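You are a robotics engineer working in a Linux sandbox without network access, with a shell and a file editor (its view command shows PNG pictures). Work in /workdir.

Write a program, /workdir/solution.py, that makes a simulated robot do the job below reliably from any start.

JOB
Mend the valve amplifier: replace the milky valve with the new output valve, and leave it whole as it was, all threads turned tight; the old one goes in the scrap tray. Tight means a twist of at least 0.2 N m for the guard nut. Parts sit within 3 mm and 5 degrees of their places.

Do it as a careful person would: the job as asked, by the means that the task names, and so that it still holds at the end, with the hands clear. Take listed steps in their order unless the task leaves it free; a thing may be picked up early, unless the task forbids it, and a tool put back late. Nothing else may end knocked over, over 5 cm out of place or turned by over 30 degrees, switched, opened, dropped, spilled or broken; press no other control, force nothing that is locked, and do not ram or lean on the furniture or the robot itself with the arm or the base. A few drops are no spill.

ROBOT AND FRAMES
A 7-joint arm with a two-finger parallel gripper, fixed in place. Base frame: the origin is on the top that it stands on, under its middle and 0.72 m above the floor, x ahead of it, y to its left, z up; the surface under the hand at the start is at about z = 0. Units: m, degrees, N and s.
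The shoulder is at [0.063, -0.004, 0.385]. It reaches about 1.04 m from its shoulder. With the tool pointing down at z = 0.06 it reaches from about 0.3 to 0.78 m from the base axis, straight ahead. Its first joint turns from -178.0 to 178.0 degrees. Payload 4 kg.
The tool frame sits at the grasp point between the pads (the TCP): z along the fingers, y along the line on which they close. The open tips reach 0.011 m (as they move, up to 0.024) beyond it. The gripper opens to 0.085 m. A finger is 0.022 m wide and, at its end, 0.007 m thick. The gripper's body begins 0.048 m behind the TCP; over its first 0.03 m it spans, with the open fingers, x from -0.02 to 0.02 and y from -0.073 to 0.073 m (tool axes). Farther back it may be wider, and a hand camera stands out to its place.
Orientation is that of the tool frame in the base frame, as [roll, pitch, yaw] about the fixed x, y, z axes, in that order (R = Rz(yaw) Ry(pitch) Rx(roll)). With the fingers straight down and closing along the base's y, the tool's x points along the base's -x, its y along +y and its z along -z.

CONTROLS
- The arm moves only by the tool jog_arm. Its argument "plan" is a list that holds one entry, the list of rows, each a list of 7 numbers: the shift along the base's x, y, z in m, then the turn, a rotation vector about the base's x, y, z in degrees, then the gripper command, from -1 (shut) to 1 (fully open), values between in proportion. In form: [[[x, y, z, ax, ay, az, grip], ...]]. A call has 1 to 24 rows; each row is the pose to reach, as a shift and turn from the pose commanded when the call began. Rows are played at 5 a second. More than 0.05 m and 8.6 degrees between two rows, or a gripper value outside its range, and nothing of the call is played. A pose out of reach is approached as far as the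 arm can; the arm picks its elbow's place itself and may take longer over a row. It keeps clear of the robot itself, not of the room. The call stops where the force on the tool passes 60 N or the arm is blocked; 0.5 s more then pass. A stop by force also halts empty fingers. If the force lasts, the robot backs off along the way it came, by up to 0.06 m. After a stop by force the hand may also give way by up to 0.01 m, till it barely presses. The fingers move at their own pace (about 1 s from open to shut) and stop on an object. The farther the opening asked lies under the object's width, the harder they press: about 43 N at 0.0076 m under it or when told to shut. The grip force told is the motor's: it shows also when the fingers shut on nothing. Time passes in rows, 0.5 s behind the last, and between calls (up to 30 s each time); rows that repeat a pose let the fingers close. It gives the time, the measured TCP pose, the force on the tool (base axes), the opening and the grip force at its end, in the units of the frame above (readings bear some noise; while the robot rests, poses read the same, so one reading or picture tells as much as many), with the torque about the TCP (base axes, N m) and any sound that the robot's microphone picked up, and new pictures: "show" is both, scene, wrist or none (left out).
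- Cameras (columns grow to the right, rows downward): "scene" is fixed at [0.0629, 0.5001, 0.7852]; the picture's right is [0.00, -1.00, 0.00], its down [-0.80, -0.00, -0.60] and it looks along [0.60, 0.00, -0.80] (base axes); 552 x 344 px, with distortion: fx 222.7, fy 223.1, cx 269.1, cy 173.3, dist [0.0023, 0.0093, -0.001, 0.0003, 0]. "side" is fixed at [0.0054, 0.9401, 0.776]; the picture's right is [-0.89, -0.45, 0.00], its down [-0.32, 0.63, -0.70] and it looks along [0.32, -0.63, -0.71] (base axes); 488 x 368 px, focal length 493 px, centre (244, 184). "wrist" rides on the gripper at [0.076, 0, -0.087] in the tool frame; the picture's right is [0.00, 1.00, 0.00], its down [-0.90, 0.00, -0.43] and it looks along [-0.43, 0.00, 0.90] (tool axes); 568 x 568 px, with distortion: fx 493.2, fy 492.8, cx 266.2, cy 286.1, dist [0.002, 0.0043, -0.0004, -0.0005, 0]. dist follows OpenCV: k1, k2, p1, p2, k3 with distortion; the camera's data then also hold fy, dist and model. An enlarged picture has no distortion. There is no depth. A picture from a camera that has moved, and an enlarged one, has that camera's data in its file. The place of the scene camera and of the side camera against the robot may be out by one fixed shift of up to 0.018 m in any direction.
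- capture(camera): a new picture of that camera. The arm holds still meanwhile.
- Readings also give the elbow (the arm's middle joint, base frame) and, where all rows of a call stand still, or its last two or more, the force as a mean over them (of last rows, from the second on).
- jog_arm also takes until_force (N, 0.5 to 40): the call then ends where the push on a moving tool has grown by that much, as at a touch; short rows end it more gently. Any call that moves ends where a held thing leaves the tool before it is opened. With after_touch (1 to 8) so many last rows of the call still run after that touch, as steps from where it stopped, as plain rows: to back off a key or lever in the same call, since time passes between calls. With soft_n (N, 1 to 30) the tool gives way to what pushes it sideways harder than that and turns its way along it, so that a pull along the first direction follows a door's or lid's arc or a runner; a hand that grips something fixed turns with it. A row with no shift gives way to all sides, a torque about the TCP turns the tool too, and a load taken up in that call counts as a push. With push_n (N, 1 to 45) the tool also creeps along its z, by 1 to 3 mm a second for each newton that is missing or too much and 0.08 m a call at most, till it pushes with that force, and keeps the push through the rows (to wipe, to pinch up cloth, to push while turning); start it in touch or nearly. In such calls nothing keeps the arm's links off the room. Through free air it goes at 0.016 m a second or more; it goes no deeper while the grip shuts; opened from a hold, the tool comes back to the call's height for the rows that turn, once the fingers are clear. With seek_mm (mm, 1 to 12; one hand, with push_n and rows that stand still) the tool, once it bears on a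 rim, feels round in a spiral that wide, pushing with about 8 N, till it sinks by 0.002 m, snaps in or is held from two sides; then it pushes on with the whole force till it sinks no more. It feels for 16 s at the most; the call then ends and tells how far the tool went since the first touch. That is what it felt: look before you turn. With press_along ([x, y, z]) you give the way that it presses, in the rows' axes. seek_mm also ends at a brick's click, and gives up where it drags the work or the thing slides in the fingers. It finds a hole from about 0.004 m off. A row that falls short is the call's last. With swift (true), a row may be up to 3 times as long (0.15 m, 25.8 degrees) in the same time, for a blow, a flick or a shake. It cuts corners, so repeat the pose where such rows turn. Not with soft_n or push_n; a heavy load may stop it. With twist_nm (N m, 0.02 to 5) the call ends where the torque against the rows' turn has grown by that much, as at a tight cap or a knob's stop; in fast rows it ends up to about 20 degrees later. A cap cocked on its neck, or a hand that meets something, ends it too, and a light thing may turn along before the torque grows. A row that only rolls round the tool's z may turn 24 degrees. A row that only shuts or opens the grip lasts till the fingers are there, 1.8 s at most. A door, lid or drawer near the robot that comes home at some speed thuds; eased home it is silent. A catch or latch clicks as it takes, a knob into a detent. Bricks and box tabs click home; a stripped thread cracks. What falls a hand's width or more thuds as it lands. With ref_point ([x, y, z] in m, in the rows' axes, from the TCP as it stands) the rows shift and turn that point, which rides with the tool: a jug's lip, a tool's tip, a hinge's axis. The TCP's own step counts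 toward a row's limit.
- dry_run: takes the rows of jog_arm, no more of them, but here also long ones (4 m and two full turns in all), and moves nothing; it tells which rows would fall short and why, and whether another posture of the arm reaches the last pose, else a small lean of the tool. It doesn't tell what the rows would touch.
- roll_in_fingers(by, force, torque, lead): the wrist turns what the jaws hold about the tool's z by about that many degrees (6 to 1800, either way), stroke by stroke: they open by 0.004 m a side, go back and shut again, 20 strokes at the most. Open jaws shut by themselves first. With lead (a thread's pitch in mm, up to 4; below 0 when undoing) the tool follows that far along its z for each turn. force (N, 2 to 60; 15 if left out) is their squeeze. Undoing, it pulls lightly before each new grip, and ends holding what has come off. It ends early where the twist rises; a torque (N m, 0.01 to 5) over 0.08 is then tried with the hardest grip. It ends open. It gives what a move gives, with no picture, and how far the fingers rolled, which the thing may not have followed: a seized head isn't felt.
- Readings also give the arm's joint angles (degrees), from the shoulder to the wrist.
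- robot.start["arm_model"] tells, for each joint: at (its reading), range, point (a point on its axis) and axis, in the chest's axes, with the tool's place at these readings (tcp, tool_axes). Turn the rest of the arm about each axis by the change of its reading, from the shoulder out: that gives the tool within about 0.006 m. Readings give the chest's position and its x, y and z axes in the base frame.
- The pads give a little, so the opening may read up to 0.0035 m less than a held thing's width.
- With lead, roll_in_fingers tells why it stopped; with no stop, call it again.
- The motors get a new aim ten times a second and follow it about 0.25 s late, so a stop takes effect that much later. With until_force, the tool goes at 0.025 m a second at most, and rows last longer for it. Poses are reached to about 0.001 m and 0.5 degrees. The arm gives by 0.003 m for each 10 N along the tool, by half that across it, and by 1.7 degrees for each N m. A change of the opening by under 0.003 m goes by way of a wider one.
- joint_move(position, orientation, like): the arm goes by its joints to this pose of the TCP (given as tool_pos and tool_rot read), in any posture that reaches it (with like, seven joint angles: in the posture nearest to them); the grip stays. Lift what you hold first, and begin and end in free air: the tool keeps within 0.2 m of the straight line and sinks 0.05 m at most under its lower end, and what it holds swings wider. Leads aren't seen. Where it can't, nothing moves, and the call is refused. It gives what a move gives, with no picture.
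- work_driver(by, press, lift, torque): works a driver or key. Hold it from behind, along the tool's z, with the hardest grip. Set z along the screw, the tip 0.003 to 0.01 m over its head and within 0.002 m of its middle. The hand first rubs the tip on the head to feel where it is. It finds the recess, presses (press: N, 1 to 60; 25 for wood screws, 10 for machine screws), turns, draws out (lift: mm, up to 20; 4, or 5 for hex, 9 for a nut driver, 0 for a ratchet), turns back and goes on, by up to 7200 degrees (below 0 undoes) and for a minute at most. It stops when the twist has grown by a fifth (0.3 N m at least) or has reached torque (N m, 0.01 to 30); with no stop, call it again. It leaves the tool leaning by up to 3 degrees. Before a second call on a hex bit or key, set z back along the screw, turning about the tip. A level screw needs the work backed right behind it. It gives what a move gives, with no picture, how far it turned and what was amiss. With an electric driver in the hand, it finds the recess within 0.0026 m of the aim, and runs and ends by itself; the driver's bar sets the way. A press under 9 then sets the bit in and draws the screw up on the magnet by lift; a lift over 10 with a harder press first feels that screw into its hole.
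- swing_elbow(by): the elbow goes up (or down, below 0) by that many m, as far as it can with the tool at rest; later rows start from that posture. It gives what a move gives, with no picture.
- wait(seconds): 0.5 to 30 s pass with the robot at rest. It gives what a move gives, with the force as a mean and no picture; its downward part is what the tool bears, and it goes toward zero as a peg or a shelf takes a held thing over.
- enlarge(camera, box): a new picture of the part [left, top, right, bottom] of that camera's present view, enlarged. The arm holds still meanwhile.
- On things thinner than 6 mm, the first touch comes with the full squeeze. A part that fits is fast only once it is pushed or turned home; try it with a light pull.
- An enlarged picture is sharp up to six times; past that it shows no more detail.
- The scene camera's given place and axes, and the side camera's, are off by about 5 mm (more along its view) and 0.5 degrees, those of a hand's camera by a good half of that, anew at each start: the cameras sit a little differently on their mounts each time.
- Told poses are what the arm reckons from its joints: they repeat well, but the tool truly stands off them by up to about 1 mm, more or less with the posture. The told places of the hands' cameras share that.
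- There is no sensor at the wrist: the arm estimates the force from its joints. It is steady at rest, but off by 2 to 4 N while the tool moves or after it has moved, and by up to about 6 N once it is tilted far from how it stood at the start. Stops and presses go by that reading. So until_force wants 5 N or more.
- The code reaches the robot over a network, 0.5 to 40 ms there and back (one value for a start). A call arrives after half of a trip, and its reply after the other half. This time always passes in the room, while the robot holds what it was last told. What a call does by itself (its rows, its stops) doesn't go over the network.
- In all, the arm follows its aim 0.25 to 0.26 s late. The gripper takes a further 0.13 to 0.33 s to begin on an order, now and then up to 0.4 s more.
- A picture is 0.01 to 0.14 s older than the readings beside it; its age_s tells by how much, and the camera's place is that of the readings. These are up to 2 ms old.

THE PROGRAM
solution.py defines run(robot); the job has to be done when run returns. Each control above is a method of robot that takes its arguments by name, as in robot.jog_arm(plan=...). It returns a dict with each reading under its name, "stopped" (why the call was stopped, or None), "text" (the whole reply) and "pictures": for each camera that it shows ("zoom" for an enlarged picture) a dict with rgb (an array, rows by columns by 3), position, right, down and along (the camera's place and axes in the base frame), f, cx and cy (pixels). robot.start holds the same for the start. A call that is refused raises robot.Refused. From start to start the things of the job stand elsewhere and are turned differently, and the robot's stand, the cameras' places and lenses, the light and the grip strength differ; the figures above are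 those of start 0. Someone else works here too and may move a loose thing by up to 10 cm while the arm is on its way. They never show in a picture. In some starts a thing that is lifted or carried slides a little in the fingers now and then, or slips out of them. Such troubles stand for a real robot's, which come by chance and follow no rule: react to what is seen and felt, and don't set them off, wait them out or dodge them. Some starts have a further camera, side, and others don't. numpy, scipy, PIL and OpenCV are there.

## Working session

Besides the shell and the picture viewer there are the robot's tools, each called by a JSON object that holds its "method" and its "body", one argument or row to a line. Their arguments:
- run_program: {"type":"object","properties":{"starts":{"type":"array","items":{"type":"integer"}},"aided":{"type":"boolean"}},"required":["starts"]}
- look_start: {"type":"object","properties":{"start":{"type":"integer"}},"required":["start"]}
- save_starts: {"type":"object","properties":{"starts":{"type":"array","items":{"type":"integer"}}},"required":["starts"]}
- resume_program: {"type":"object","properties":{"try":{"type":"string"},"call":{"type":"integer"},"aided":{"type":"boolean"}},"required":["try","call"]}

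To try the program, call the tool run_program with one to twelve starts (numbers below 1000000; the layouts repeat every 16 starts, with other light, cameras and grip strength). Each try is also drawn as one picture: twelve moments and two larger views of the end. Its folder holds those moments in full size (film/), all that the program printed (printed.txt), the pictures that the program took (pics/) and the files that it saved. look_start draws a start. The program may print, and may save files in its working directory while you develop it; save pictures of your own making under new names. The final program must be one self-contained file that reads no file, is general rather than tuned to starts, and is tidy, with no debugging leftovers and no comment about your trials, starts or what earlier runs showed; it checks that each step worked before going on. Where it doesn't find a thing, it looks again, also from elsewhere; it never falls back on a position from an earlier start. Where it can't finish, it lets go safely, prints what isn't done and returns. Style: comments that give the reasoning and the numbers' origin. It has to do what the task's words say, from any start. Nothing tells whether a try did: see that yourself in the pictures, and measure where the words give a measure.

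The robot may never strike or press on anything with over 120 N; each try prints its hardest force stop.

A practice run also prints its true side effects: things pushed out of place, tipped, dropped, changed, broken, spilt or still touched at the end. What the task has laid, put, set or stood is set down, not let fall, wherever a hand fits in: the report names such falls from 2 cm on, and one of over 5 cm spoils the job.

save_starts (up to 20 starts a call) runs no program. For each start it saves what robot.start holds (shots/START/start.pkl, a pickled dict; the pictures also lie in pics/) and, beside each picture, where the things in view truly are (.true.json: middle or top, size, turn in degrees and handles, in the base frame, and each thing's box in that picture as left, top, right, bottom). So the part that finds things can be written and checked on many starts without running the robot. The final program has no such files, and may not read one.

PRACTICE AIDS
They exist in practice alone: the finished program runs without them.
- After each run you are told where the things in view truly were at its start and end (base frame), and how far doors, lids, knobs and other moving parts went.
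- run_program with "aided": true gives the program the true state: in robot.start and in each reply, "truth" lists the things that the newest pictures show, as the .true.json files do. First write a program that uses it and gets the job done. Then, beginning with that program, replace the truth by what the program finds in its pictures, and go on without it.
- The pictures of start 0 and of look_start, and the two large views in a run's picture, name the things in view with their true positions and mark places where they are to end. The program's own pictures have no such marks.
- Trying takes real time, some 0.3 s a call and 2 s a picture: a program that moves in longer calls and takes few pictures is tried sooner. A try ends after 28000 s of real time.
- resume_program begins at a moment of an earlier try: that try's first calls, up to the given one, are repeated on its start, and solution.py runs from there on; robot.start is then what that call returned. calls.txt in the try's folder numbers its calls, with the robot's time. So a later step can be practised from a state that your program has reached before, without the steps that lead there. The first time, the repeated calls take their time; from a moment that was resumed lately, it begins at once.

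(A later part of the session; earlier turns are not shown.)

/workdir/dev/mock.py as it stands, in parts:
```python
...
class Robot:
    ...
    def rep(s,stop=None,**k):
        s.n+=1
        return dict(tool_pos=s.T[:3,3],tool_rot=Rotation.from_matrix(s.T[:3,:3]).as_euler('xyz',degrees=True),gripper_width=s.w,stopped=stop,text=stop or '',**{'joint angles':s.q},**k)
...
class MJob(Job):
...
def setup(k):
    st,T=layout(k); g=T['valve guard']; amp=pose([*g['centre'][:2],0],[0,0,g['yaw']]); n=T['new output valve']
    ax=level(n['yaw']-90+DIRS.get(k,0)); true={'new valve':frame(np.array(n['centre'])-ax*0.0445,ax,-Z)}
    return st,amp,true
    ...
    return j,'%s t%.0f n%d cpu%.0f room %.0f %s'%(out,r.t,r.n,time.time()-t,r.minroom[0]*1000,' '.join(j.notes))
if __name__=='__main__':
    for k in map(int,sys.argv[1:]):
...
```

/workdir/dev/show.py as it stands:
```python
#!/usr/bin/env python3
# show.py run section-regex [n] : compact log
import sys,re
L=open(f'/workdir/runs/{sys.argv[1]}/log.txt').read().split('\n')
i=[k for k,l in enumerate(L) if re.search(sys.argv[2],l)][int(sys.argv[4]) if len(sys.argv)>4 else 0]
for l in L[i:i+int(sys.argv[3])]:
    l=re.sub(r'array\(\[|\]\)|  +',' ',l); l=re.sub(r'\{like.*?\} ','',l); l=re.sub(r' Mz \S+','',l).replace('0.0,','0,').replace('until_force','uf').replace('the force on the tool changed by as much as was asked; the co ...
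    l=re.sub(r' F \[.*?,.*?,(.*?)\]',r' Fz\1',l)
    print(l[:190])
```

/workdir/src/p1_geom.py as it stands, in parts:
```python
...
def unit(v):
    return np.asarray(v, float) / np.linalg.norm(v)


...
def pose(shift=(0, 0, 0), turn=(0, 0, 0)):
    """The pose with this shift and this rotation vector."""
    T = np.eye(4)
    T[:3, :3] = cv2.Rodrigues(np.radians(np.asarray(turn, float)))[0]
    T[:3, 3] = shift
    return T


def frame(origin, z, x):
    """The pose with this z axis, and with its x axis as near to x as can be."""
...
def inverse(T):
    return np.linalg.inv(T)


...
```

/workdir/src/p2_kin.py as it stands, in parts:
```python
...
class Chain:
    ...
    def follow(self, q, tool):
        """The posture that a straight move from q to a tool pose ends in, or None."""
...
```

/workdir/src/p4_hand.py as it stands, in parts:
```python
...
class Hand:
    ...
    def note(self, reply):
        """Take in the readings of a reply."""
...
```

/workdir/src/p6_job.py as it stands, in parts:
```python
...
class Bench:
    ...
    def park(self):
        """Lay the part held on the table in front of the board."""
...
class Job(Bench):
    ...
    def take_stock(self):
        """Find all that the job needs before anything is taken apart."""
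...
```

```bash
cd /workdir; grep -v '^#' runs/026_start3/log.txt | awk '$1>=396 && $1<=405' | sed 's/0\.0,/0,/g; s/F \[[^w]*w/w/' | cut -c1-150; cat > /tmp/t8.py <<'E'
exec(open('/workdir/dev/mock.py').read().split("if __name__")[0])
st,amp,true=setup(3); r=Robot(st); j=MJob(r,amp,true); h=j.hand; j.take_stock()
def P(p,e): return pose(np.array(p)/1000,Rotation.from_euler('xyz',e,degrees=True).as_rotvec(degrees=True))
T=P([450.8,265.4,67.0],[-180,-41.9,74.9]); q=h.chain.follow(np.array([6,26,-6,123,104,-36,-50.]),T); print(q)
r.q=q; r.T=T; h.note(r.rep()); h.aim=T; nut=j.nuts[0]; ax=-unit(T[:3,2]*[1,1,0])
nut.pose=frame(T[:3,3]+0.015*T[:3,2],ax,Z); h.part=nut; h.held=inverse(T)@nut.pose; h.solids.pop(nut.name); h.width=r.w=r.grab=0.024; h.opening=0
old=r.joint_move
def jm(position,orientation,like): print(np.round(like),np.round(position,3),np.round(orientation)); return old(position,orientation,like)
r.joint_move=jm; j.park(); print(j.notes)
E
python3 /tmp/t8.py
```

```text
396 joint t787 {like: [37,42,1,112,43,13,-67]} | [494.9,268.3,120.7] [178.5,-18.8,11.5] w 0.0361 0.1 [36,42,-1,112,47,14,-70] 
397 joint t790 {like: [24,48,0,118,54,-14,-33]} | [489.8,260.2,77.0] [-177.1,-24.3,44.9] w 0.0361 0.1 [24,48,-1,118,51,-14,-31] 
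398 joint t792 {like: [10,54,-1,125,64,-41,0]} | [450.7,266.5,86.5] [180,-42.0,75.0] w 0.0361 0.1 [10,54,-1,125,64,-41,0] 
399 jog_a t793 {n: 1,end: [0,0,-20,0,0,0,36]} | [450.5,266.2,66.4] [-179.9,-42.0,74.9] w 0.0361 0.1 [10,58,-1,124,62,-42,3] 
400 enlarge sight
401 jog_a t794 {n: 1,end: [0.4,-0.4,0,0,0,0,36]} | [450.8,266.3,66.1] [180,-42.0,74.9] w 0.0361 0.0 [10,58,-1,124,62,-42,3] 
402 jog_a t797 {until_force: 7,n: 14,end: [0,0,-40,0,0,0,36]} | [450.7,266.2,26.2] [180,-42.0,74.9] w 0.0361 0.1 [11,64,0,122,58,-45,8] 
403 jog_a t798 {n: 1,end: [0,0,0,0,0,0,0]} | [450.6,266.2,26.2] [180,-42.0,74.9] w 0.0244 45.1 [11,64,0,122,58,-45,8] 
404 jog_a t801 {until_force: 15,n: 9,end: [0,0,40,0,0,0,0]} | [450.9,266.2,66.3] [180,-42.0,74.9] w 0.0244 45.1 [10,58,-2,124,62,-42,4] 
405 jog_a t804 {n: 7,end: [0,0,199.7,0,0,0,0]} | [450.8,265.4,266.7] [-180,-41.9,74.9] w 0.0244 44.6 [6,26,-6,123,104,-36,-50] 
[  8.38  57.58  -3.28 124.51  61.16 -40.35   4.71]
[ 14.  34.  -8. 106.  84.   1. -31.] [0.65 0.23 0.26] [147. -26.  80.]
[ 25.  42.  -5.  88.  63.  36. -11.] [0.71 0.19 0.26] [139.  -4.  68.]
[37. 50. -3. 71. 42. 70. 10.] [0.62 0.2  0.25] [148.  21.  61.]
[ 48.  57.  -0.  54.  21. 105.  30.] [0.46 0.28 0.27] [-180.   42.   79.]
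['fir@[-0.02 -0.16]']
```

```bash
cd /workdir; python3 dev/show.py 026_start10 '===== 1 G' 40 | cut -c1-150 | head -22; echo; python3 dev/show.py 026_start7 '===== 6 G' 150 | cut -c1-150 | grep -v "^[0-9]* j" | head -24;  python3 dev/show.py 026_start7 '===== 6 G' 150 | cut -c1-170 | grep "^[0-9]* j" | tail -4
```

```text
# ===== 1 G
211 jog_a t452 {n: 5,end: [0,0,120,0,0,0,0]} | [124.0,583.5,185.3] [179.8,0.2,90.1] Fz-1.7 w 0.024 49.7 [83,50,-2,72,2,59,5] 
212 joint t453 | [288.7,601.4,224.4] [-179.8,-0.1,69.2] Fz-1.1 w 0.024 49.5 [69,55,0,53,0,72,0] 
213 jog_a t454 {n: 1,end: [0,0,0,0,0,0,36]} | [288.3,601.2,224.0] [-179.9,-0.1,69.2] Fz-1.07 w 0.0355 0.1 [69,55,0,53,0,72,0] heard: thud
214 jog_a t457 {uf: 15,n: 9,end: [0,0,40,0,0,0,36]} | [288.2,600.8,264.8] [-179.9,-0.1,69.2] Fz-1.9 w 0.0355 0.1 [69,53,0,49,0,78,0] 
# feel short -0.6
# > find second nut
215 joint t459 | [275.8,588.3,357.2] [178.4,-20.6,69.9] Fz-0.9 w 0.0355 0.0 [71,31,0,77,2,51,-2] 
216 jog_a t461 {n: 1,end: [0,0,0,0,0,0,85]} | [275.8,588.2,356.3] [178.4,-20.6,69.9] Fz-0.99 w 0.0848 0.2 [71,31,0,77,2,51,-2] 
217 capture find
# spot second nut 0.00 59 true-est [290. 385. 176.5] tilt 0
# spot second nut 0.00 22 true-est [290. 385. 176.5] tilt 0
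# spot second nut 0.00 22 true-est [290. 385. 176.5] tilt 0
# spot second nut 0.63 219 true-est [ -0.08 -72.64 -7. ] tilt 0
# spot second nut 0.58 233 true-est [ 46.14 -75.09 94. ] tilt 0
# spot second nut 0.90 1436 true-est [-1.08 1.13 -1.5 ] tilt 0
# > approach second nut
# > nudge second nut
218 jog_a t493 {n: 1,end: [0,0,0,0,0,0,0]} | [275.8,588.2,356.2] [178.4,-20.6,69.9] Fz0.15 w 0.0 35.9 [71,31,0,77,2,51,-2] 
# 1 G FAILED [(([-163, 8, 16], 0), 'F', 2)] Failure('there is no clear way for the arm')
Traceback (most recent call last):
 File "solution.py", line 1980, in run

# ===== 6 G
# feel short 0.2
# > find first nut
403 capture find
# spot first nut 0.00 60 true-est [334. 238. 20.5] tilt 180
# spot first nut 0.50 18 true-est [ 16.74 -44.21 -62. ] tilt 180
# spot first nut 0.00 11 true-est [334. 238. 20.5] tilt 180
# spot first nut 0.60 220 true-est [ -3.48 168.79 -7. ] tilt 0
# spot first nut 0.60 206 true-est [ 88.52 -99.1 -62. ] tilt 180
# spot first nut 0.67 1375 true-est [ 18.74 54.68 -10. ] tilt 180
406 capture find
# spot first nut 0.00 86 true-est [334. 238. 20.5] tilt 180
# spot first nut 0.00 0 true-est [334. 238. 20.5] tilt 180
# spot first nut 0.45 48 true-est [ 31.19 -30.43 -62. ] tilt 180
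# spot first nut 0.74 634 true-est [-2.59 -2.21 -1.5 ] tilt 180
411 capture find
# spot first nut 0.00 0 true-est [334. 238. 20.5] tilt 180
# spot first nut 0.00 0 true-est [334. 238. 20.5] tilt 180
# spot first nut 0.57 188 true-est [ 0.63 158.66 -7. ] tilt 0
# spot first nut 0.49 303 true-est [-24.48 91.77 94. ] tilt 0
# spot first nut 0.40 440 true-est [ -96.48 -185.45 -6. ] tilt 180
415 capture find
# spot first nut 0.67 22 true-est [53.52 94.22 94. ] tilt 0
# spot first nut 0.53 51 true-est [ 81.08 99.77 150. ] tilt 0
461 joint t965 | [224.3,-123.8,214.3] [-174.6,34.8,-55.7] Fz-1.3 w 0.0851 0.1 [-40,32,13,120,-15,65,7] 
462 joint t968 | [65.5,-180.6,217.2] [151.5,27.8,-140.5] Fz-2.6 w 0.0851 0.2 [-76,34,19,120,-8,67,-32] 
463 joint t970 | [-73.7,-103.6,228.5] [136.0,-0.3,150.7] Fz-3.3 w 0.0851 0.1 [-113,35,22,120,0,69,-72] 
464 joint t972 | [-93.6,-69.3,232.9] [135.5,-9.5,134.4] Fz-1.5 w 0.0851 0.1 [-121,36,25,120,1,70,-83] the forearm leant on something, up to 59 N hardest press of base, tr
```

```bash
cd /workdir; cat > /tmp/t9.py <<'E'
import re,glob,numpy as np
F=[];T=[]
for f in glob.glob('/workdir/runs/026_*/log.txt'):
    cap=''
    for l in open(f):
        if 'capture' in l: cap=l.split()[0]
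        m=re.match(r'# spot \w+ nut (\S+) (\d+) true-est \[(.*?)\] tilt (\d+)',l)
        if m:
            e=np.array(m[3].split(),float); s=float(m[1]); (T if np.linalg.norm(e)<9 else F).append((s,f.split('/')[-2][9:],cap,e.round().tolist(),m[4]))
print(len(F),len(T)); 
for x in sorted(F,reverse=True)[:14]: print('F',*x)
for x in sorted(T)[:10]: print('T',*x)
E
python3 /tmp/t9.py;  python3 dev/show.py 026_start4 '===== 3 G' 150 | cut -c1-140 | grep -v "spot\| joint" | head -60
```

```text
548 65
F 0.73 1 259 [-113.0, -34.0, 154.0] 0
F 0.73 1 259 [-113.0, -34.0, 154.0] 0
F 0.72 8 110 [78.0, 11.0, 98.0] 0
F 0.71 7 313 [-74.0, 3.0, -2.0] 180
F 0.7 8 110 [-148.0, -37.0, -10.0] 180
F 0.7 8 110 [-148.0, -37.0, -10.0] 180
F 0.7 4 124 [142.0, 66.0, 94.0] 0
F 0.7 4 124 [142.0, 66.0, 94.0] 0
F 0.7 1 237 [-4.0, -58.0, 95.0] 0
F 0.68 4 369 [164.0, -160.0, 64.0] 180
F 0.68 4 166 [161.0, 82.0, 94.0] 0
F 0.68 3 119 [-86.0, 56.0, -71.0] 180
F 0.68 3 119 [-86.0, 56.0, -71.0] 180
F 0.68 2 240 [392.0, 345.0, 164.0] 0
T 0.64 3 206 [-0.0, -2.0, -6.0] 0
T 0.66 3 216 [0.0, 1.0, -2.0] 0
T 0.66 4 264 [-1.0, 1.0, -2.0] 0
T 0.66 4 264 [-1.0, 1.0, -2.0] 0
T 0.67 4 190 [-1.0, 0.0, -2.0] 0
T 0.67 4 190 [-1.0, 0.0, -2.0] 0
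T 0.67 4 350 [-1.0, -6.0, -6.0] 180
T 0.68 7 435 [-1.0, 0.0, -2.0] 180
T 0.72 4 196 [1.0, -4.0, -6.0] 0
T 0.73 1 231 [2.0, -0.0, -2.0] 0
# ===== 3 G
305 jog_a t610 {n: 5,end: [0,0,120,0,0,0,0]} | [413.1,228.3,185.5] [179.8,0,30.0] Fz2.0 w 0.026 38.0 [32,32,-1,109,1,39,-4] 
307 jog_a t614 {n: 1,end: [0,0,0,0,0,0,36]} | [453.2,23.9,238.5] [-179.9,-0.2,3.3] Fz2.14 w 0.0357 0.1 [3,24,0,111,0,45,0] 
308 jog_a t616 {uf: 15,n: 9,end: [0,0,40,0,0,0,36]} | [453.4,23.8,278.9] [-179.9,-0.2,3.3] Fz1.2 w 0.0357 0.0 [3,20,0,108,0,52,0] 
# feel short -0.5
# > find first nut
310 jog_a t620 {n: 1,end: [0,0,0,0,0,0,85]} | [438.2,21.0,356.2] [-179.9,-20.6,3.5] Fz1.29 w 0.0853 0.0 [2,0,-1,121,-1,39,1] 
311 capture find
# > approach first nut
312 jog_a t625 {n: 1,end: [0,0,0,0,0,0,36]} | [438.2,21.0,356.1] [-179.9,-20.6,3.5] Fz1.29 w 0.036 0.2 [2,0,-1,121,-1,39,1] 
315 jog_a t632 {n: 3,end: [0,0,-80,0,0,0,36]} | [457.7,-32.0,131.1] [-179.9,42.1,-134.9] Fz0.0 w 0.036 0.2 [-36,46,-1,133,-99,42,-1] 
316 enlarge sight
# sight first nut ( -5.54, -3.5 , 0. , 0. , 0. , 0.  , 'true-est [ 4.79 4.94 -1.5 ] tilt 180')
317 jog_a t633 {n: 1,end: [-5.5,-3.5,0,0,0,0,36]} | [452.9,-35.7,131.4] [-179.9,42.1,-134.9] Fz-0.6 w 0.036 0.0 [-37,46,0,133,-98,42,0] 
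318 jog_a t636 {uf: 7,n: 14,end: [0,0,-40,0,0,0,36]} | [452.5,-35.2,91.9] [-179.9,42.0,-134.9] Fz2.8 w 0.036 0.0 [-36,54,1,132,-105,44,9] 
# feel short 0.2
319 jog_a t638 {n: 1,end: [0,0,0,0,0,0,0]} | [452.5,-35.6,91.8] [-179.9,42.1,-134.9] Fz3.12 w 0.0 28.0 [-36,54,1,132,-105,44,9] 
320 jog_a t640 {n: 1,end: [0,0,0,0,0,0,36]} | [452.5,-35.6,91.8] [-179.9,42.1,-134.9] Fz2.36 w 0.036 0.0 [-36,54,1,132,-105,44,9] 
# LOST the fingers missed the first nut
321 jog_a t642 {uf: 15,n: 9,end: [0,0,40,0,0,0,36]} | [452.5,-36.1,132.2] [-179.8,42.0,-134.9] Fz0.1 w 0.036 0.1 [-37,46,0,134,-98,42,0] 
# feel short -0.5
# > find first nut
322 jog_a t644 {n: 4,end: [0,0,100,0,0,0,36]} | [452.2,-36.0,231.5] [-179.8,41.9,-134.9] Fz-0.6 w 0.036 0.1 [-37,28,0,132,-76,43,-30] 
326 jog_a t653 {n: 1,end: [0,0,0,0,0,0,85]} | [459.9,-9.0,255.6] [178.1,-20.6,-62.9] Fz1.36 w 0.0853 0.0 [16,22,2,115,29,44,-98] 
327 capture find
# > approach first nut
# > nudge first nut
328 jog_a t685 {n: 1,end: [0,0,0,0,0,0,0]} | [459.9,-9.0,255.5] [178.1,-20.6,-62.9] Fz2.17 w 0.0 30.5 [16,22,2,115,29,44,-98] 
332 jog_a t696 {n: 4,end: [0,0,-100,0,0,0,0]} | [483.0,-59.6,133.4] [-160.1,41.3,-121.0] Fz0.3 w 0.0 30.3 [-36,48,0,136,-118,47,27] 
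333 jog_a t699 {uf: 7,n: 14,end: [0,0,-40,0,0,0,0]} | [483.0,-59.2,94.2] [-160.1,41.3,-121.2] Fz0.9 w 0.0 30.4 [-36,56,1,135,-122,51,34] 
# feel short 0.1
334 jog_a t704 {uf: 8,n: 24,end: [-50.4,49.6,0,0,0,0,0]} | [438.4,-14.6,94.3] [-160.1,41.1,-121.2] Fz-0.7 w 0.0 30.9 [-66,74,-44,145,-176,40
335 jog_a t705 {uf: 8,n: 18,end: [-37.1,36.5,0,0,0,0,0]} | [436.5,-13.6,92.9] [-160.4,41.4,-120.9] Fz-0.6 w 0.0 30.6 [-66,74,-44,145,-176,39
336 jog_a t706 {uf: 8,n: 17,end: [-35.6,35.1,0,0,0,0,0]} | [435.7,-11.5,92.9] [-160.4,41.4,-120.9] Fz-1.5 w 0.0 30.8 [-66,74,-44,145,-176,40
337 jog_a t707 {uf: 8,n: 16,end: [-34.2,33.6,0,0,0,0,0]} | [434.6,-10.7,92.2] [-161.1,41.5,-121.0] Fz-0.2 w 0.0 30.4 [-66,74,-44,145,-175,38
# feel short 46.6
338 jog_a t708 {n: 1,end: [8.6,-8.4,0,0,0,0,0]} | [443.8,-19.3,92.2] [-161.0,41.5,-120.9] Fz-0.9 w 0.0 30.3 [-66,73,-43,143,-173,35,99] 
339 jog_a t710 {uf: 15,n: 8,end: [0,0,40,0,0,0,0]} | [443.8,-19.2,132.4] [-161.1,41.5,-121.0] Fz-2.2 w 0.0 31.3 [-63,60,-40,144,-162,32,80] 
# feel short 1.7
# > find first nut
340 jog_a t714 {n: 3,end: [0,0,80,0,0,0,0]} | [442.9,-19.0,212.7] [-161.1,41.3,-121.1] Fz-0.6 w 0.0 31.0 [-69,43,-50,144,-150,18,55] 
344 jog_a t724 {n: 1,end: [0,0,0,0,0,0,85]} | [407.4,25.3,253.4] [-175.1,-23.8,67.3] Fz0.84 w 0.0853 0.1 [-19,20,-2,122,-33,47,110] 
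345 capture find
349 jog_a t735 {n: 1,end: [0,0,0,0,0,0,85]} | [536.2,50.7,256.1] [-179.3,-20.6,6.3] Fz0.92 w 0.0853 0.0 [6,22,1,115,-4,22,5] 
350 capture find
354 jog_a t745 {n: 1,end: [0,0,0,0,0,0,85]} | [466.2,203.1,198.9] [176.8,-21.6,-34.8] Fz0.78 w 0.0853 0.1 [42,34,2,108,33,41,-102] 
355 capture find
361 jog_a t764 {n: 1,end: [0,0,0,0,0,0,85]} | [365.7,188.3,187.4] [-167.9,-15.7,91.5] Fz0.57 w 0.0853 0.1 [14,32,-2,116,-25,43,97] 
362 capture find
368 jog_a t785 {n: 1,end: [0,0,0,0,0,0,85]} | [284.2,132.8,171.6] [152.8,-22.5,-32.6] Fz1.59 w 0.0853 0.1 [56,38,2,120,26,53,-114] 
369 capture find
370 jog_a t790 {n: 2,end: [0,0,40,0,0,0,85]} | [284.1,133.1,212.4] [153.0,-22.4,-32.6] Fz3.2 w 0.0853 0.1 [56,32,1,119,24,59,-111] 
372 jog_a t794 {n: 1,end: [0,0,-14.2,0,0,0,85]} | [366.6,-43.6,197.5] [164.4,-21.2,-69.8] Fz2.1 w 0.0853 0.1 [15,30,2,122,30,47,-110] 
373 jog_a t794 {n: 1,end: [0,0,0,0,0,0,85]} | [366.6,-44.1,197.7] [164.4,-21.1,-69.8] Fz2.16 w 0.0853 0.1 [15,29,2,122,30,47,-110] 
374 capture find
376 jog_a t798 {n: 1,end: [0,0,0,0,0,0,85]} | [476.0,-56.8,199.7] [177.8,-21.1,-69.5] Fz1.97 w 0.0853 0.0 [9,30,2,115,34,37,-105] 
377 capture find
381 jog_a t808 {n: 1,end: [0,0,0,0,0,0,85]} | [735.9,51.8,190.4] [-179.6,-20.6,4.3] Fz2.15 w 0.0853 0.0 [4,48,0,78,-1,34,1] 
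382 capture find
384 jog_a t811 {n: 1,end: [0,0,0,0,0,0,85]} | [667.5,259.7,199.6] [178.1,-20.9,23.3] Fz1.17 w 0.0853 0.0 [24,46,0,82,4,32,-4] 
```

```bash
cd /workdir && wc -l src/*.py && cat src/p1_geom.py src/p2_kin.py
```

```text
  157 src/p1_geom.py
  181 src/p2_kin.py
  359 src/p3_vis.py
  290 src/p4_hand.py
  201 src/p5_parts.py
  656 src/p6_job.py
 1844 total
"""Mends the valve amplifier: nuts and guard off, valves swapped, guard and nuts back on.

Lengths are in metres and angles in degrees.  A pose is a 4 x 4 matrix.  The amplifier's frame
has its origin on the table under the middle of the guard, x along the guard toward the scrap
tray, y toward the transformers and z up.  Sizes of things are measured from pictures.
"""
from contextlib import suppress
from copy import copy
from functools import partial
from itertools import product

import cv2
import numpy as np
from scipy.ndimage import gaussian_filter1d
from scipy.spatial.transform import Rotation

X, Y, Z = np.eye(3)

# The amplifier and what stands by it, in its own frame.
BOARD_TOP = 0.009
CHASSIS_TOP = 0.065
GUARD_TOP = 0.166
GUARD_HALF = np.array([0.124, 0.025])
GUARD_DEPTH = 0.015
VENTS_X = 0.028 * np.arange(-2, 3)
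VENT_RADIUS = 0.0075
STUDS_X = (0.105, -0.105)
STUD_TOP = 0.174
SOCKETS_X = (0.0, 0.056, -0.056)
TRAY_AT = np.array([0.222, 0.025])
TRAY_HALF = np.array([0.05, 0.065])
TRAY_FLOOR = 0.013
TRAY_RIM = 0.037
STAND_AT = np.array([-0.215, 0.0])

# A nut's frame lies in the middle of its top face.
NUT_RADIUS = 0.0132
NUT_HEIGHT = 0.013
NUT_HEAD = 0.009    # the knurled part; the collar lies under it
COLLAR_RADIUS = 0.007
NUT_PITCH = 0.001
NUT_TURNS = 6       # the stud stands 8 mm proud, and its first 2 mm carry no thread

# A valve's frame lies at the tip of its spigot, with z toward the dome.
VALVE_LENGTH = 0.089
BASE_SPAN = (0.012, 0.034)
BASE_RADIUS = 0.0162
GLASS_RADIUS = 0.0146
GLASS_MIDDLE = 0.056
VALVE_SEAT = 0.066

# The gripper.
FULL_OPENING = 0.0852
SHUT = 0.0
PAD_HALF = 0.011
HOVER = 0.04    # the last and the first stretch of a way are straight down and up, and slow
STROKE = 180    # a nut is turned this far at a time, to keep the elbow in
RUN_UP = 0.03   # the fingers come down this far behind a part that they are to push
LEAST_BEND = 20  # with the elbow straighter than this, the arm moves jerkily
SLIP = "left the tool"  # how the robot tells that a thing has slipped

# What a loose part may lie on.
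FLOORS = ("table", "board", "tray")
SHELVES = ("guard", "chassis")


class Failure(Exception):
    """A step cannot be finished."""


class Lost(Exception):
    """A thing has slipped out of the fingers, or was not caught by them."""


# ---------------------------------------------------------------- geometry

def unit(v):
    return np.asarray(v, float) / np.linalg.norm(v)


def level(angle):
    """The level direction at this azimuth."""
    return np.array([np.cos(np.radians(angle)), np.sin(np.radians(angle)), 0.0])


def azimuth(v):
    return np.degrees(np.arctan2(v[1], v[0]))


def pose(shift=(0, 0, 0), turn=(0, 0, 0)):
    """The pose with this shift and this rotation vector."""
    T = np.eye(4)
    T[:3, :3] = cv2.Rodrigues(np.radians(np.asarray(turn, float)))[0]
    T[:3, 3] = shift
    return T


def frame(origin, z, x):
    """The pose with this z axis, and with its x axis as near to x as can be."""
    z = unit(z)
    x = unit(x - z * np.dot(x, z))
    T = np.eye(4)
    T[:3] = np.column_stack([x, np.cross(z, x), z, origin])
    return T


def inverse(T):
    return np.linalg.inv(T)


def place(T, points):
    return np.asarray(points, float) @ T[:3, :3].T + T[:3, 3]


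def downward(point, yaw):
    """The tool's pose at this point with the fingers straight down and its x at this azimuth."""
    return frame(point, -Z, level(yaw))


def shifted(T, shift):
    return pose(shift) @ T


def turned(T, turn):
    """T turned about its own origin by a rotation vector in the outer axes."""
    return pose(T[:3, 3], turn) @ pose(-T[:3, 3]) @ T


def gap(start, end):
    """The shift and the rotation vector that lead from one pose to another."""
    turn = Rotation.from_matrix(end[:3, :3] @ start[:3, :3].T).as_rotvec(degrees=True)
    return end[:3, 3] - start[:3, 3], turn


def span(low, high, step):
    return np.linspace(low, high, max(2, int(np.ceil(abs(high - low) / step)) + 1))


def box_skin(xs, ys, zs, step):
    """Points on the faces of a box."""
    grid = np.stack(np.meshgrid(*[span(*r, step) for r in (xs, ys, zs)], indexing="ij"), -1)
    outer = np.ones(grid.shape[:3], bool)
    outer[1:-1, 1:-1, 1:-1] = False
    return grid[outer]


def ring(count):
    a = np.arange(count) * 2 * np.pi / count
    return np.column_stack([np.cos(a), np.sin(a), 0 * a])


def tube_skin(radius, zs, step):
    """Points on the wall of a cylinder about the z axis."""
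    around = radius * ring(max(6, int(2 * np.pi * radius / step)))
    return np.vstack([around + z * Z for z in span(*zs, step)])


# ---------------------------------------------------------------- the arm's joints

class Chain:
    """Forward and inverse kinematics from the arm model that the robot tells."""

    def __init__(self, start):
        model = start["arm_model"]
        axes = np.array(start["chest axes"])
        chest = frame(start["chest position"], axes[2], axes[0])
        self.at = np.array(model["at"])
        self.limits = np.array(model["range"])
        self.points = place(chest, model["point"])
        self.axes = np.array(model["axis"]) @ chest[:3, :3].T
        tool_axes = np.array(model["tool_axes"])
        self.tool = chest @ frame(model["tcp"], tool_axes[2], tool_axes[0])
        self.wrist_in_tool = place(inverse(self.tool), self.points[5])
        self.reach = np.linalg.norm(np.diff(self.points[[1, 3, 5]], axis=0), axis=1).sum()

    def forward(self, q):
        """The tool's pose, and a point on each joint's axis with that axis."""
        T, points, axes = np.eye(4), [], []
        for point, axis, angle in zip(self.points, self.axes, q - self.at):
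            points.append(place(T, point))
            axes.append(T[:3, :3] @ axis)
            step = pose(turn=axis * angle)
            step[:3, 3] = point - step[:3, :3] @ point
            T = T @ step
        return T @ self.tool, np.array(points), np.array(axes)

    def postures(self, tool, swing):
        """Elbow-up joint angles for this tool pose, with the third joint at `swing`."""
        wrist = place(tool, self.wrist_in_tool)
        if np.linalg.norm(wrist - self.points[1]) > self.reach:
            return []
        q = np.array([azimuth(wrist - self.points[0]), 30, swing, 90, 0, 0, 0.0])
        for _ in range(25):  # joints 1, 2 and 4 place the wrist ...
            now, points, axes = self.forward(q)
            miss = wrist - points[5]
            if np.linalg.norm(miss) < 1e-4:
                break
            jacobian = np.cross(axes, points[5] - points)[[0, 1, 3]].T
            step = np.degrees(np.linalg.lstsq(jacobian, miss, rcond=1e-3)[0])
            q[[0, 1, 3]] += step / max(1, np.abs(step).max() / 25)
        else:
            return []
        # ... and the last three, whose axes meet there, turn the tool.
        basis = frame(wrist, axes[4], np.cross(axes[5], axes[4]))[:3, :3]
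        M = basis.T @ tool[:3, :3] @ now[:3, :3].T @ basis
        found = []
        for side in (1, -1):
            q[4] = azimuth(side * M[:, 2])
            q[5] = side * np.degrees(np.arccos(np.clip(M[2, 2], -1, 1)))
            q[6] = azimuth(side * M[2] * [-1, 1, 0]) * np.sign(axes[4] @ axes[6])
            if self.slack(q) > 0:
                found.append(q.copy())
        return found

    def follow(self, q, tool):
        """The posture that a straight move from q to a tool pose ends in, or None."""
        for _ in range(40):
            now, points, axes = self.forward(q)
            shift, turn = gap(now, tool)
            miss = np.concatenate([shift, np.radians(turn)])
            if np.linalg.norm(miss) < 1e-3:
                return q if self.slack(q) > -6 else None
            jacobian = np.hstack([np.cross(axes, now[:3, 3] - points), axes]).T
            step = np.degrees(np.linalg.lstsq(jacobian, miss, rcond=1e-3)[0])
            q = q + step / max(1, np.abs(step).max() / 8)
        return None

    @staticmethod
    def raised(q, angle):
        """The posture with the upper arm nearer to upright by this angle."""
        return q - np.clip(q[1], -angle, angle) * np.eye(7)[1]

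    def slack(self, q):
        """How far the joints stand inside their ranges, less 6 degrees kept for small moves."""
        return min((q - self.limits[:, 0]).min(), (self.limits[:, 1] - q).min()) - 6

    def strain(self, q):
        """Low for a posture with the elbow up and no joint near its end or stretched out."""
        return (abs(q[2]) + 0.3 * abs(q[4]) + 0.1 * abs(q[6]) + 4 * max(0, 20 - self.slack(q))
                + 4 * max(0, 35 - q[3]) + 2 * max(0, 25 - abs(q[5])) + 30 * (q[5] < 0))


# ---------------------------------------------------------------- what is in the way

def fingertip(opening):
    """How far the tips reach beyond the TCP: they move on an arc as the fingers shut."""
    return np.interp(opening, [0.035, 0.06, FULL_OPENING], [0.024, 0.020, 0.011])


def leaning(corner, yaw, lean):
    """The tool's pose with the pads' lowest corner at a point.  It leans from straight down,
    with its x at this azimuth, about the closing line; above 0 the camera goes up."""
    return (downward(corner, yaw) @ pose(turn=lean * Y)
            @ pose((np.copysign(PAD_HALF, lean), 0, -fingertip(2 * NUT_RADIUS))))


def hand_skin(opening):
    """Points on the gripper, its cameras and the wrist, in the tool frame."""
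    tip, pad = fingertip(opening), opening / 2
    knee, knuckle = np.array([0, pad + 0.032, tip - 0.046]), np.array([0, 0.071, -0.08])
    finger = np.vstack([
        box_skin((-PAD_HALF, PAD_HALF), (pad, pad + 0.0075), (tip - 0.037, tip), 0.004),
        box_skin((-0.008, 0.008), (pad + 0.014, pad + 0.0145), (tip - 0.042, tip - 0.007), 0.005),
        box_skin((-0.0195, 0.0195), (pad, pad + 0.014), (-0.06, tip - 0.04), 0.008),
        *[knee + (knuckle - knee) * t + x * X
          for t in span(0, 1, 0.1) for x in (-0.014, -0.005, 0.005, 0.014)],
        box_skin((-0.014, 0.014), (0.05, 0.071), (-0.1, -0.08), 0.01)])
    bulge = tube_skin(0.055, (-0.125, -0.082), 0.008)
    return np.vstack([
        finger, finger * [1, -1, 1],
        box_skin((-0.02, 0.02), (-0.03, 0.03), (-0.06, -0.048), 0.008),
        tube_skin(0.045, (-0.125, -0.068), 0.008),
        bulge[bulge[:, 0] < -0.045],
        tube_skin(0.05, (-0.36, -0.135), 0.02),
        box_skin((0.04, 0.098), (-0.022, 0.022), (-0.12, -0.07), 0.01),
        box_skin((0.04, 0.088), (-0.05, 0.05), (-0.2, -0.135), 0.015)])


class Solid:
    """A box, or with a radius a cylinder along z, given in the frame T."""

    def __init__(self, T, xs, ys, zs, radius=0.0):
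        limits = np.array([xs, ys, zs], float)
        self.middle = T @ pose(limits.mean(1))
        self.into = inverse(self.middle)
        self.half = np.abs(limits[:, 1] - limits[:, 0]) / 2
        self.radius = radius
        self.top = self.middle[2, 3] + self.half[2]

    @classmethod
    def cylinder(cls, T, x, y, radius, zs):
        return cls(T, (x, x), (y, y), zs, radius)

    def distances(self, points):
        out = np.abs(place(self.into, points)) - self.half
        beside = np.hypot(*np.maximum(out[:, :2], 0).T) + np.minimum(out[:, :2].max(1), 0)
        out = np.column_stack([beside - self.radius, out[:, 2]])
        return np.hypot(*np.maximum(out, 0).T) + np.minimum(out.max(1), 0)

    def corners(self):
        box = box_skin(*np.outer(self.half, [-1, 1]), 10)
        return place(self.middle, (box[:, None] + self.radius * ring(16)).reshape(-1, 3))


def robot_solids(cameras):
    """The table, and what belongs to the robot, by name."""
    base = np.eye(4)
    return {"table": Solid(base, (-2, 2), (-2, 2), (-1, 0)),
            "robot's plate": Solid(base, (-0.09, 0.135), (-0.145, 0.215), (0, 0.1)),
            "mast": Solid.cylinder(base, -0.05, 0.155, 0.028, (0, 1.5)),
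            **{("camera", k): Solid(pose(position), *[(-0.03, 0.03)] * 3)
               for k, position in enumerate(cameras)}}


def bench_solids(amp):
    """The amplifier and what stands about it, by name."""
    return {
        "board": Solid(amp, (-0.29, 0.29), (-0.11, 0.16), (-1, BOARD_TOP)),
        "chassis": Solid(amp, (-0.131, 0.131), (-0.051, 0.121), (0, CHASSIS_TOP)),
        "knobs": Solid(amp, (-0.045, 0.102), (-0.067, 0), (0.028, 0.058)),
        "transformers": Solid(amp, (-0.118, 0.113), (0.056, 0.12), (0, 0.129)),
        "stand": Solid.cylinder(amp, *STAND_AT, 0.0245, (0, 0.0255)),
        "leaflet": Solid(amp @ pose((0, 0.17, 0), (-45, 0, 0)), (-0.33, 0.3), (0, 0.2), (0, 0.4)),
        "microphone": Solid(amp, (0.25, 0.37), (0.23, 0.6), (0.2, 0.42)),
        "cloths": Solid(amp, (0.4, 0.7), (0.0, 0.4), (0, 0.09)),
        **{("post", x): Solid.cylinder(amp, x, 0, 0.0065, (0, STUD_TOP)) for x in STUDS_X},
        **{("valve", x): Solid.cylinder(amp, x, 0, BASE_RADIUS, (0, VALVE_SEAT + VALVE_LENGTH))
           for x in SOCKETS_X}}


def tray_solids(tray):
    """The floor and the four walls of a tray whose frame lies on the table under its middle."""
    (x, y), wall, zs = TRAY_HALF, 0.005, (0, TRAY_RIM)
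    return {"tray": Solid(tray, (-x, x), (-y, y), (-1, TRAY_FLOOR)),
            **{("rim x", s): Solid(tray, (s * x, s * (x + wall)), (-y, y), zs) for s in (1, -1)},
            **{("rim y", s): Solid(tray, (-x, x), (s * y, s * (y + wall)), zs) for s in (1, -1)}}
```

```bash
cd /workdir && cat src/p4_hand.py
```

```text
# ---------------------------------------------------------------- moving the hand

def hide_fingers(view, tool, opening):
    """Leave the pads, and the links behind them, out of a picture from the hand camera."""
    skin = hand_skin(opening)
    for side in (1, -1):
        finger = skin[(side * skin[:, 1] > 0) & (skin[:, 2] > -0.045)]
        link = finger[:, 2] < fingertip(opening) - 0.039
        view.hide(place(tool, finger[link]))
        view.hide(place(tool, finger[~link]))


class Hand:
    """Moves the tool, takes pictures, and keeps track of what is in the way."""

    def __init__(self, robot):
        self.robot = robot
        self.chain = Chain(robot.start)
        self.part = None               # the part in the fingers
        self.held = np.eye(4)          # its pose in the tool frame
        self.heard = ""                # the sounds picked up since this was last emptied
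        self.note(robot.start)
        self.aim = self.tool           # the pose last commanded: rows count from it
        self.opening = FULL_OPENING    # the opening last commanded
        pictures = robot.start["pictures"]
        self.solids = robot_solids([p["position"] for name, p in pictures.items() if name != "wrist"])
        self.whole = View(pictures["wrist"])
        self.lens = inverse(self.tool) @ self.whole.camera
        self.mount = np.eye(4)         # how far the hand camera is off its told place

    def note(self, reply):
        """Take in the readings of a reply."""
        turn = Rotation.from_euler("xyz", reply["tool_rot"], degrees=True)
        self.tool = pose(reply["tool_pos"], turn.as_rotvec(degrees=True))
        self.joints = np.array(reply["joint angles"])
        self.width = reply["gripper_width"]
        self.heard += str(reply.get("heard", ""))
        return reply

    def watch_part(self, reply):
        """Keep track of the part held, and raise Lost if the fingers have shut without it."""
        part = self.part
        if part is not None:
            part.near = place(self.tool @ self.held, part.middle)
            if SLIP in reply["text"]:  # the fingers may yet catch it by another edge
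                self.note(self.robot.wait(seconds=0.5))
            if self.width < 0.005:
                self.part, part.astray = None, True
                raise Lost(f"the {part.name} slipped out of the fingers")

    def play(self, steps, **options):
        """Play steps of (shift, turn, opening).  Tells why they stopped, or None."""
        rows = [[*map(float, shift), *map(float, turn),
                 float(np.clip(2 * opening / FULL_OPENING - 1, -1, 1))]
                for shift, turn, opening in steps]
        reply = self.note(self.robot.jog_arm(plan=[rows], **options))
        shift, turn, self.opening = steps[-1]
        end = shifted(turned(self.aim, turn), shift)
        stopped = reply["stopped"] or ("out of reach" if "out of reach" in reply["text"] else None)
        slipped = SLIP in (stopped or "")
        if stopped and not slipped and "until_force" in options and shift.any():
            # The command stays on the rows' line, as far along it as the tool got.
            share = gap(self.aim, self.tool)[0] @ shift / (shift @ shift)
            self.aim = shifted(turned(self.aim, share * turn), share * shift)
        else:
            self.aim = self.tool if stopped or "push_n" in options else end
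        self.watch_part(reply)
        return self.move(end, **options) if slipped else stopped

    def grip(self, opening):
        self.play([(np.zeros(3), np.zeros(3), opening)])

    def move(self, target, stride=0.03, **options):
        """Go straight to a pose, by at most this stride a row.  Tells why it stopped, or None."""
        while True:
            shift, turn = gap(self.aim, target)
            count = int(max(np.linalg.norm(shift) / stride, np.linalg.norm(turn) / 7)) + 1
            stopped = self.play([(shift * k / count, turn * k / count, self.opening)
                                 for k in range(1, min(count, 24) + 1)], **options)
            if stopped or count <= 24:
                return stopped

    def glide(self, target):
        """A straight move through what should be free air."""
        stopped = self.move(target)
        if stopped:
            raise Failure("the arm was stopped on its way: " + stopped)

    def feel(self, target, force=7, stride=0.003):
        """Go slowly toward a pose until something pushes back.  Tells how far short it ends.

        The force reading jumps by up to 4 N as the arm sets off, so a stop counts only if a
        second go gets no farther.
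        """
        way = unit(target[:3, 3] - self.aim[:3, 3])
        short = np.inf
        while True:
            stopped = self.move(target, stride, until_force=force)
            before, short = short, gap(self.tool, target)[0] @ way
            if not stopped or short > before - 0.002:
                return short

    def spin(self, angle, rise=0.0):
        """Turn the downward tool about its own axis.  At over 12 degrees a row the last joint
        can't keep up, and the elbow swings far out."""
        count = int(np.ceil(abs(angle) / 12))
        stopped = self.play([(rise * k / count * Z, angle * k / count * Z, self.opening)
                             for k in range(1, count + 1)])
        if stopped:
            raise Failure("the hand was stopped in turning: " + stopped)

    def roll(self, **options):
        """Turn what lies between the fingers stroke by stroke.  Tells what came of it."""
        reply = self.note(self.robot.roll_in_fingers(**options))
        self.aim, self.opening = self.tool, self.width
        return reply["text"]

    def seek(self, radius, force):
        """Feel round in a spiral for the hole that the part held belongs in, and push it in."""
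        self.play([(np.zeros(3), np.zeros(3), self.opening)], seek_mm=1000 * radius,
                  push_n=force, press_along=[0, 0, -1])

    # ---- keeping clear

    def clearance(self, tool, skin, but=()):
        """The least distance from these points of the tool frame to anything in the room."""
        points = place(tool, skin)
        return min(s.distances(points).min() for name, s in self.solids.items() if name not in but)

    def lower(self, names, height):
        """Those of the named things that end below this height."""
        return [name for name in names if name in self.solids and self.solids[name].top < height]

    def arm_clearance(self, q):
        """The clearance of the upper arm and the forearm, whose radius is about 0.055 m."""
        _, joints, _ = self.chain.forward(q)
        t = span(0, 1, 0.1)[:, None]
        links = np.vstack([joints[a] + t * (joints[b] - joints[a]) for a, b in ((1, 3), (3, 5))])
        return self.clearance(np.eye(4), links) - 0.055

    def posture(self, tool):
        """The strain and the joint angles of the easiest clear posture for a pose, or (inf, None).

        The same pose gives the same posture, so the error of the told pose, which goes with
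        the posture, repeats too.
        """
        best = (np.inf, None)
        for swing in (0, 25, -25, 50, -50, 75, -75):
            if best[0] < abs(swing):
                break
            for q in self.chain.postures(tool, swing):
                room = self.arm_clearance(q)
                strain = self.chain.strain(q) + 2000 * max(0, 0.06 - room)
                if room > 0.025 and strain < best[0]:
                    best = (strain, q)
        return best

    def easiest(self, choices, opening, least=0.002, but=(), allowed=lambda tool: True):
        """The best of some (cost, tool pose) that the hand can come down to, or None.

        Each millimetre of room under 6 more than the least counts as much as 10 of strain.
        A floor that the hand stays above needs no room.
        """
        skin, best = hand_skin(opening), (np.inf, None)
        for cost, tool in sorted(choices, key=lambda choice: choice[0]):
            if cost >= best[0]:
                break
            if not allowed(tool):
                continue
            above = shifted(tool, HOVER * Z)
            floors = self.lower(FLOORS, place(tool, skin)[:, 2].min())
            room = min(self.clearance(tool, skin, (*but, *floors)),
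                       self.clearance(above, skin, but)) - least
            cost += 1e4 * max(0, 0.006 - room)
            if room > 0 and cost < best[0]:
                cost += max(self.posture(tool)[0], self.posture(above)[0])
                best = min(best, (cost, tool), key=lambda choice: choice[0])
        return best[1]

    def way_is_clear(self, postures, skin):
        """Whether all keeps its distance while the joints turn evenly from posture to posture."""
        along = [first + t * (last - first) for first, last in zip(postures, postures[1:])
                 for t in span(0, 1, 2 / max(np.abs(last - first).max(), 2))]
        room = min(0.05, *[self.arm_clearance(q) - 0.005 for q in (postures[0], postures[-1])])
        return all(self.clearance(self.chain.forward(q)[0], skin) > 0.018
                   and self.arm_clearance(q) > room
                   for q in np.random.default_rng(0).permutation(along))

    def lifts(self, tool, q, heights):
        """For each height, the pose and the posture lifted straight up to it or as far as can be."""
        found = []
        for height in heights:
            higher = shifted(tool, max(height - tool[2, 3], 0) * Z)
            reached = self.chain.follow(q, higher)
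            if reached is not None and self.chain.slack(reached) > min(0, self.chain.slack(q)) - 1 \
                    and reached[3] > min(q[3], LEAST_BEND) - 1:
                tool, q = higher, reached
            found.append((tool, q))
        return found

    def swing(self, q, target=None):
        """Go to a posture by the joints.  In legs of 45 degrees the arm keeps to the way checked."""
        first, count = self.joints, int(np.abs(q - self.joints).max() / 45) + 1
        for k in range(1, count + 1):
            like = first + (q - first) * k / count
            leg = target if k == count and target is not None else self.chain.forward(like)[0]
            angles = Rotation.from_matrix(leg[:3, :3]).as_euler("xyz", degrees=True)
            reply = self.note(self.robot.joint_move(
                position=leg[:3, 3].tolist(), orientation=angles.tolist(), like=like.tolist()))
            self.aim = self.tool if reply["stopped"] else leg
            self.watch_part(reply)
            if SLIP in (reply["stopped"] or ""):
                return self.swing(q, target)
            if reply["stopped"]:
                raise Failure("the arm was stopped on its way: " + reply["stopped"])

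    def travel(self, target, rises=(0, 10, 20, 40)):
        """Go to a pose in free air by the lowest clear way: straight up, across by the joints,
        and straight down.  Where that isn't enough, the shoulder raises the arm in between."""
        skin = hand_skin(self.width)
        if self.part is not None:
            skin = np.vstack([skin, place(self.held, self.part.skin)])
        goal = self.posture(target)[1]
        if goal is None:
            raise Failure("the place is out of the arm's reach")
        heights = np.arange(min(self.aim[2, 3], target[2, 3]), 0.55, 0.02)
        ends = zip(heights, self.lifts(self.aim, self.joints, heights), self.lifts(target, goal, heights))
        ways = [(height + 0.015 * rise, rise, first, last)
                for height, first, last in ends for rise in rises]
        for _, rise, (first, q_first), (last, q_last) in sorted(ways, key=lambda way: way[0]):
            between = [self.chain.raised(q, rise) for q in (q_first, q_last) if rise]
            if self.way_is_clear([q_first, *between, q_last], skin):
                break
        else:
            raise Failure("there is no clear way for the arm")
        if first[2, 3] > self.aim[2, 3] + 1e-3:
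            self.glide(first)
        try:
            for q in between:
                self.swing(q)
            self.swing(q_last, last)
        except self.robot.Refused:  # the robot's own check keeps other margins
            if len(rises) == 1:
                raise Failure("the robot finds no way for the arm")
            return self.travel(target, rises[1:])
        if last[2, 3] > target[2, 3] + 1e-3:
            self.glide(target)

    # ---- looking

    def look(self, around=None, radius=0.0):
        """A picture from the hand camera; given a point, enlarged to show that radius round it."""
        camera = self.tool @ self.lens
        if around is None:
            picture = self.robot.capture(camera="wrist")["pictures"]["wrist"]
        else:
            self.whole.camera = camera @ self.mount
            limit = min(self.whole.clear.shape) - 1
            half = min(radius * self.whole.scale(around), limit / 2)
            middle = np.clip(self.whole.pixels(around), half, limit - half)
            box = [int(v) for v in (*(middle - half), *(middle + half))]
            picture = self.robot.enlarge(camera="wrist", box=box)["pictures"]["zoom"]
        # A picture's own told place isn't quite rigid with the tool, which is what matters here.
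        view = View({**picture, "position": camera[:3, 3]}, self.mount)
        hide_fingers(view, self.tool, self.width)
        return view

    def look_down_on(self, point, distance=0.3):
        """A picture of a point from as nearly straight above as the arm gets, or None."""
        choices = []
        for lean in (5, 15, 25, 35):
            for side in range(0, 360, 45):
                along = place(pose(turn=lean * level(side + 90)), -Z)
                for near in (0, 0.05):
                    eye = point - (distance - near) * along
                    for up in self.outward(point) + np.array([0, -60, 60]):
                        camera = frame(eye, along, np.cross(along, level(up)))
                        choices.append((2 * lean + 500 * near, camera @ inverse(self.lens)))
        tool = self.easiest(choices, FULL_OPENING, least=0.03)
        if tool is None:
            return None
        self.travel(tool)
        self.grip(FULL_OPENING)
        return self.look()

    def outward(self, point):
        """The azimuth of the downward tool's x with the last joint in the middle of its range."""
        return azimuth(point - self.chain.points[0])
```

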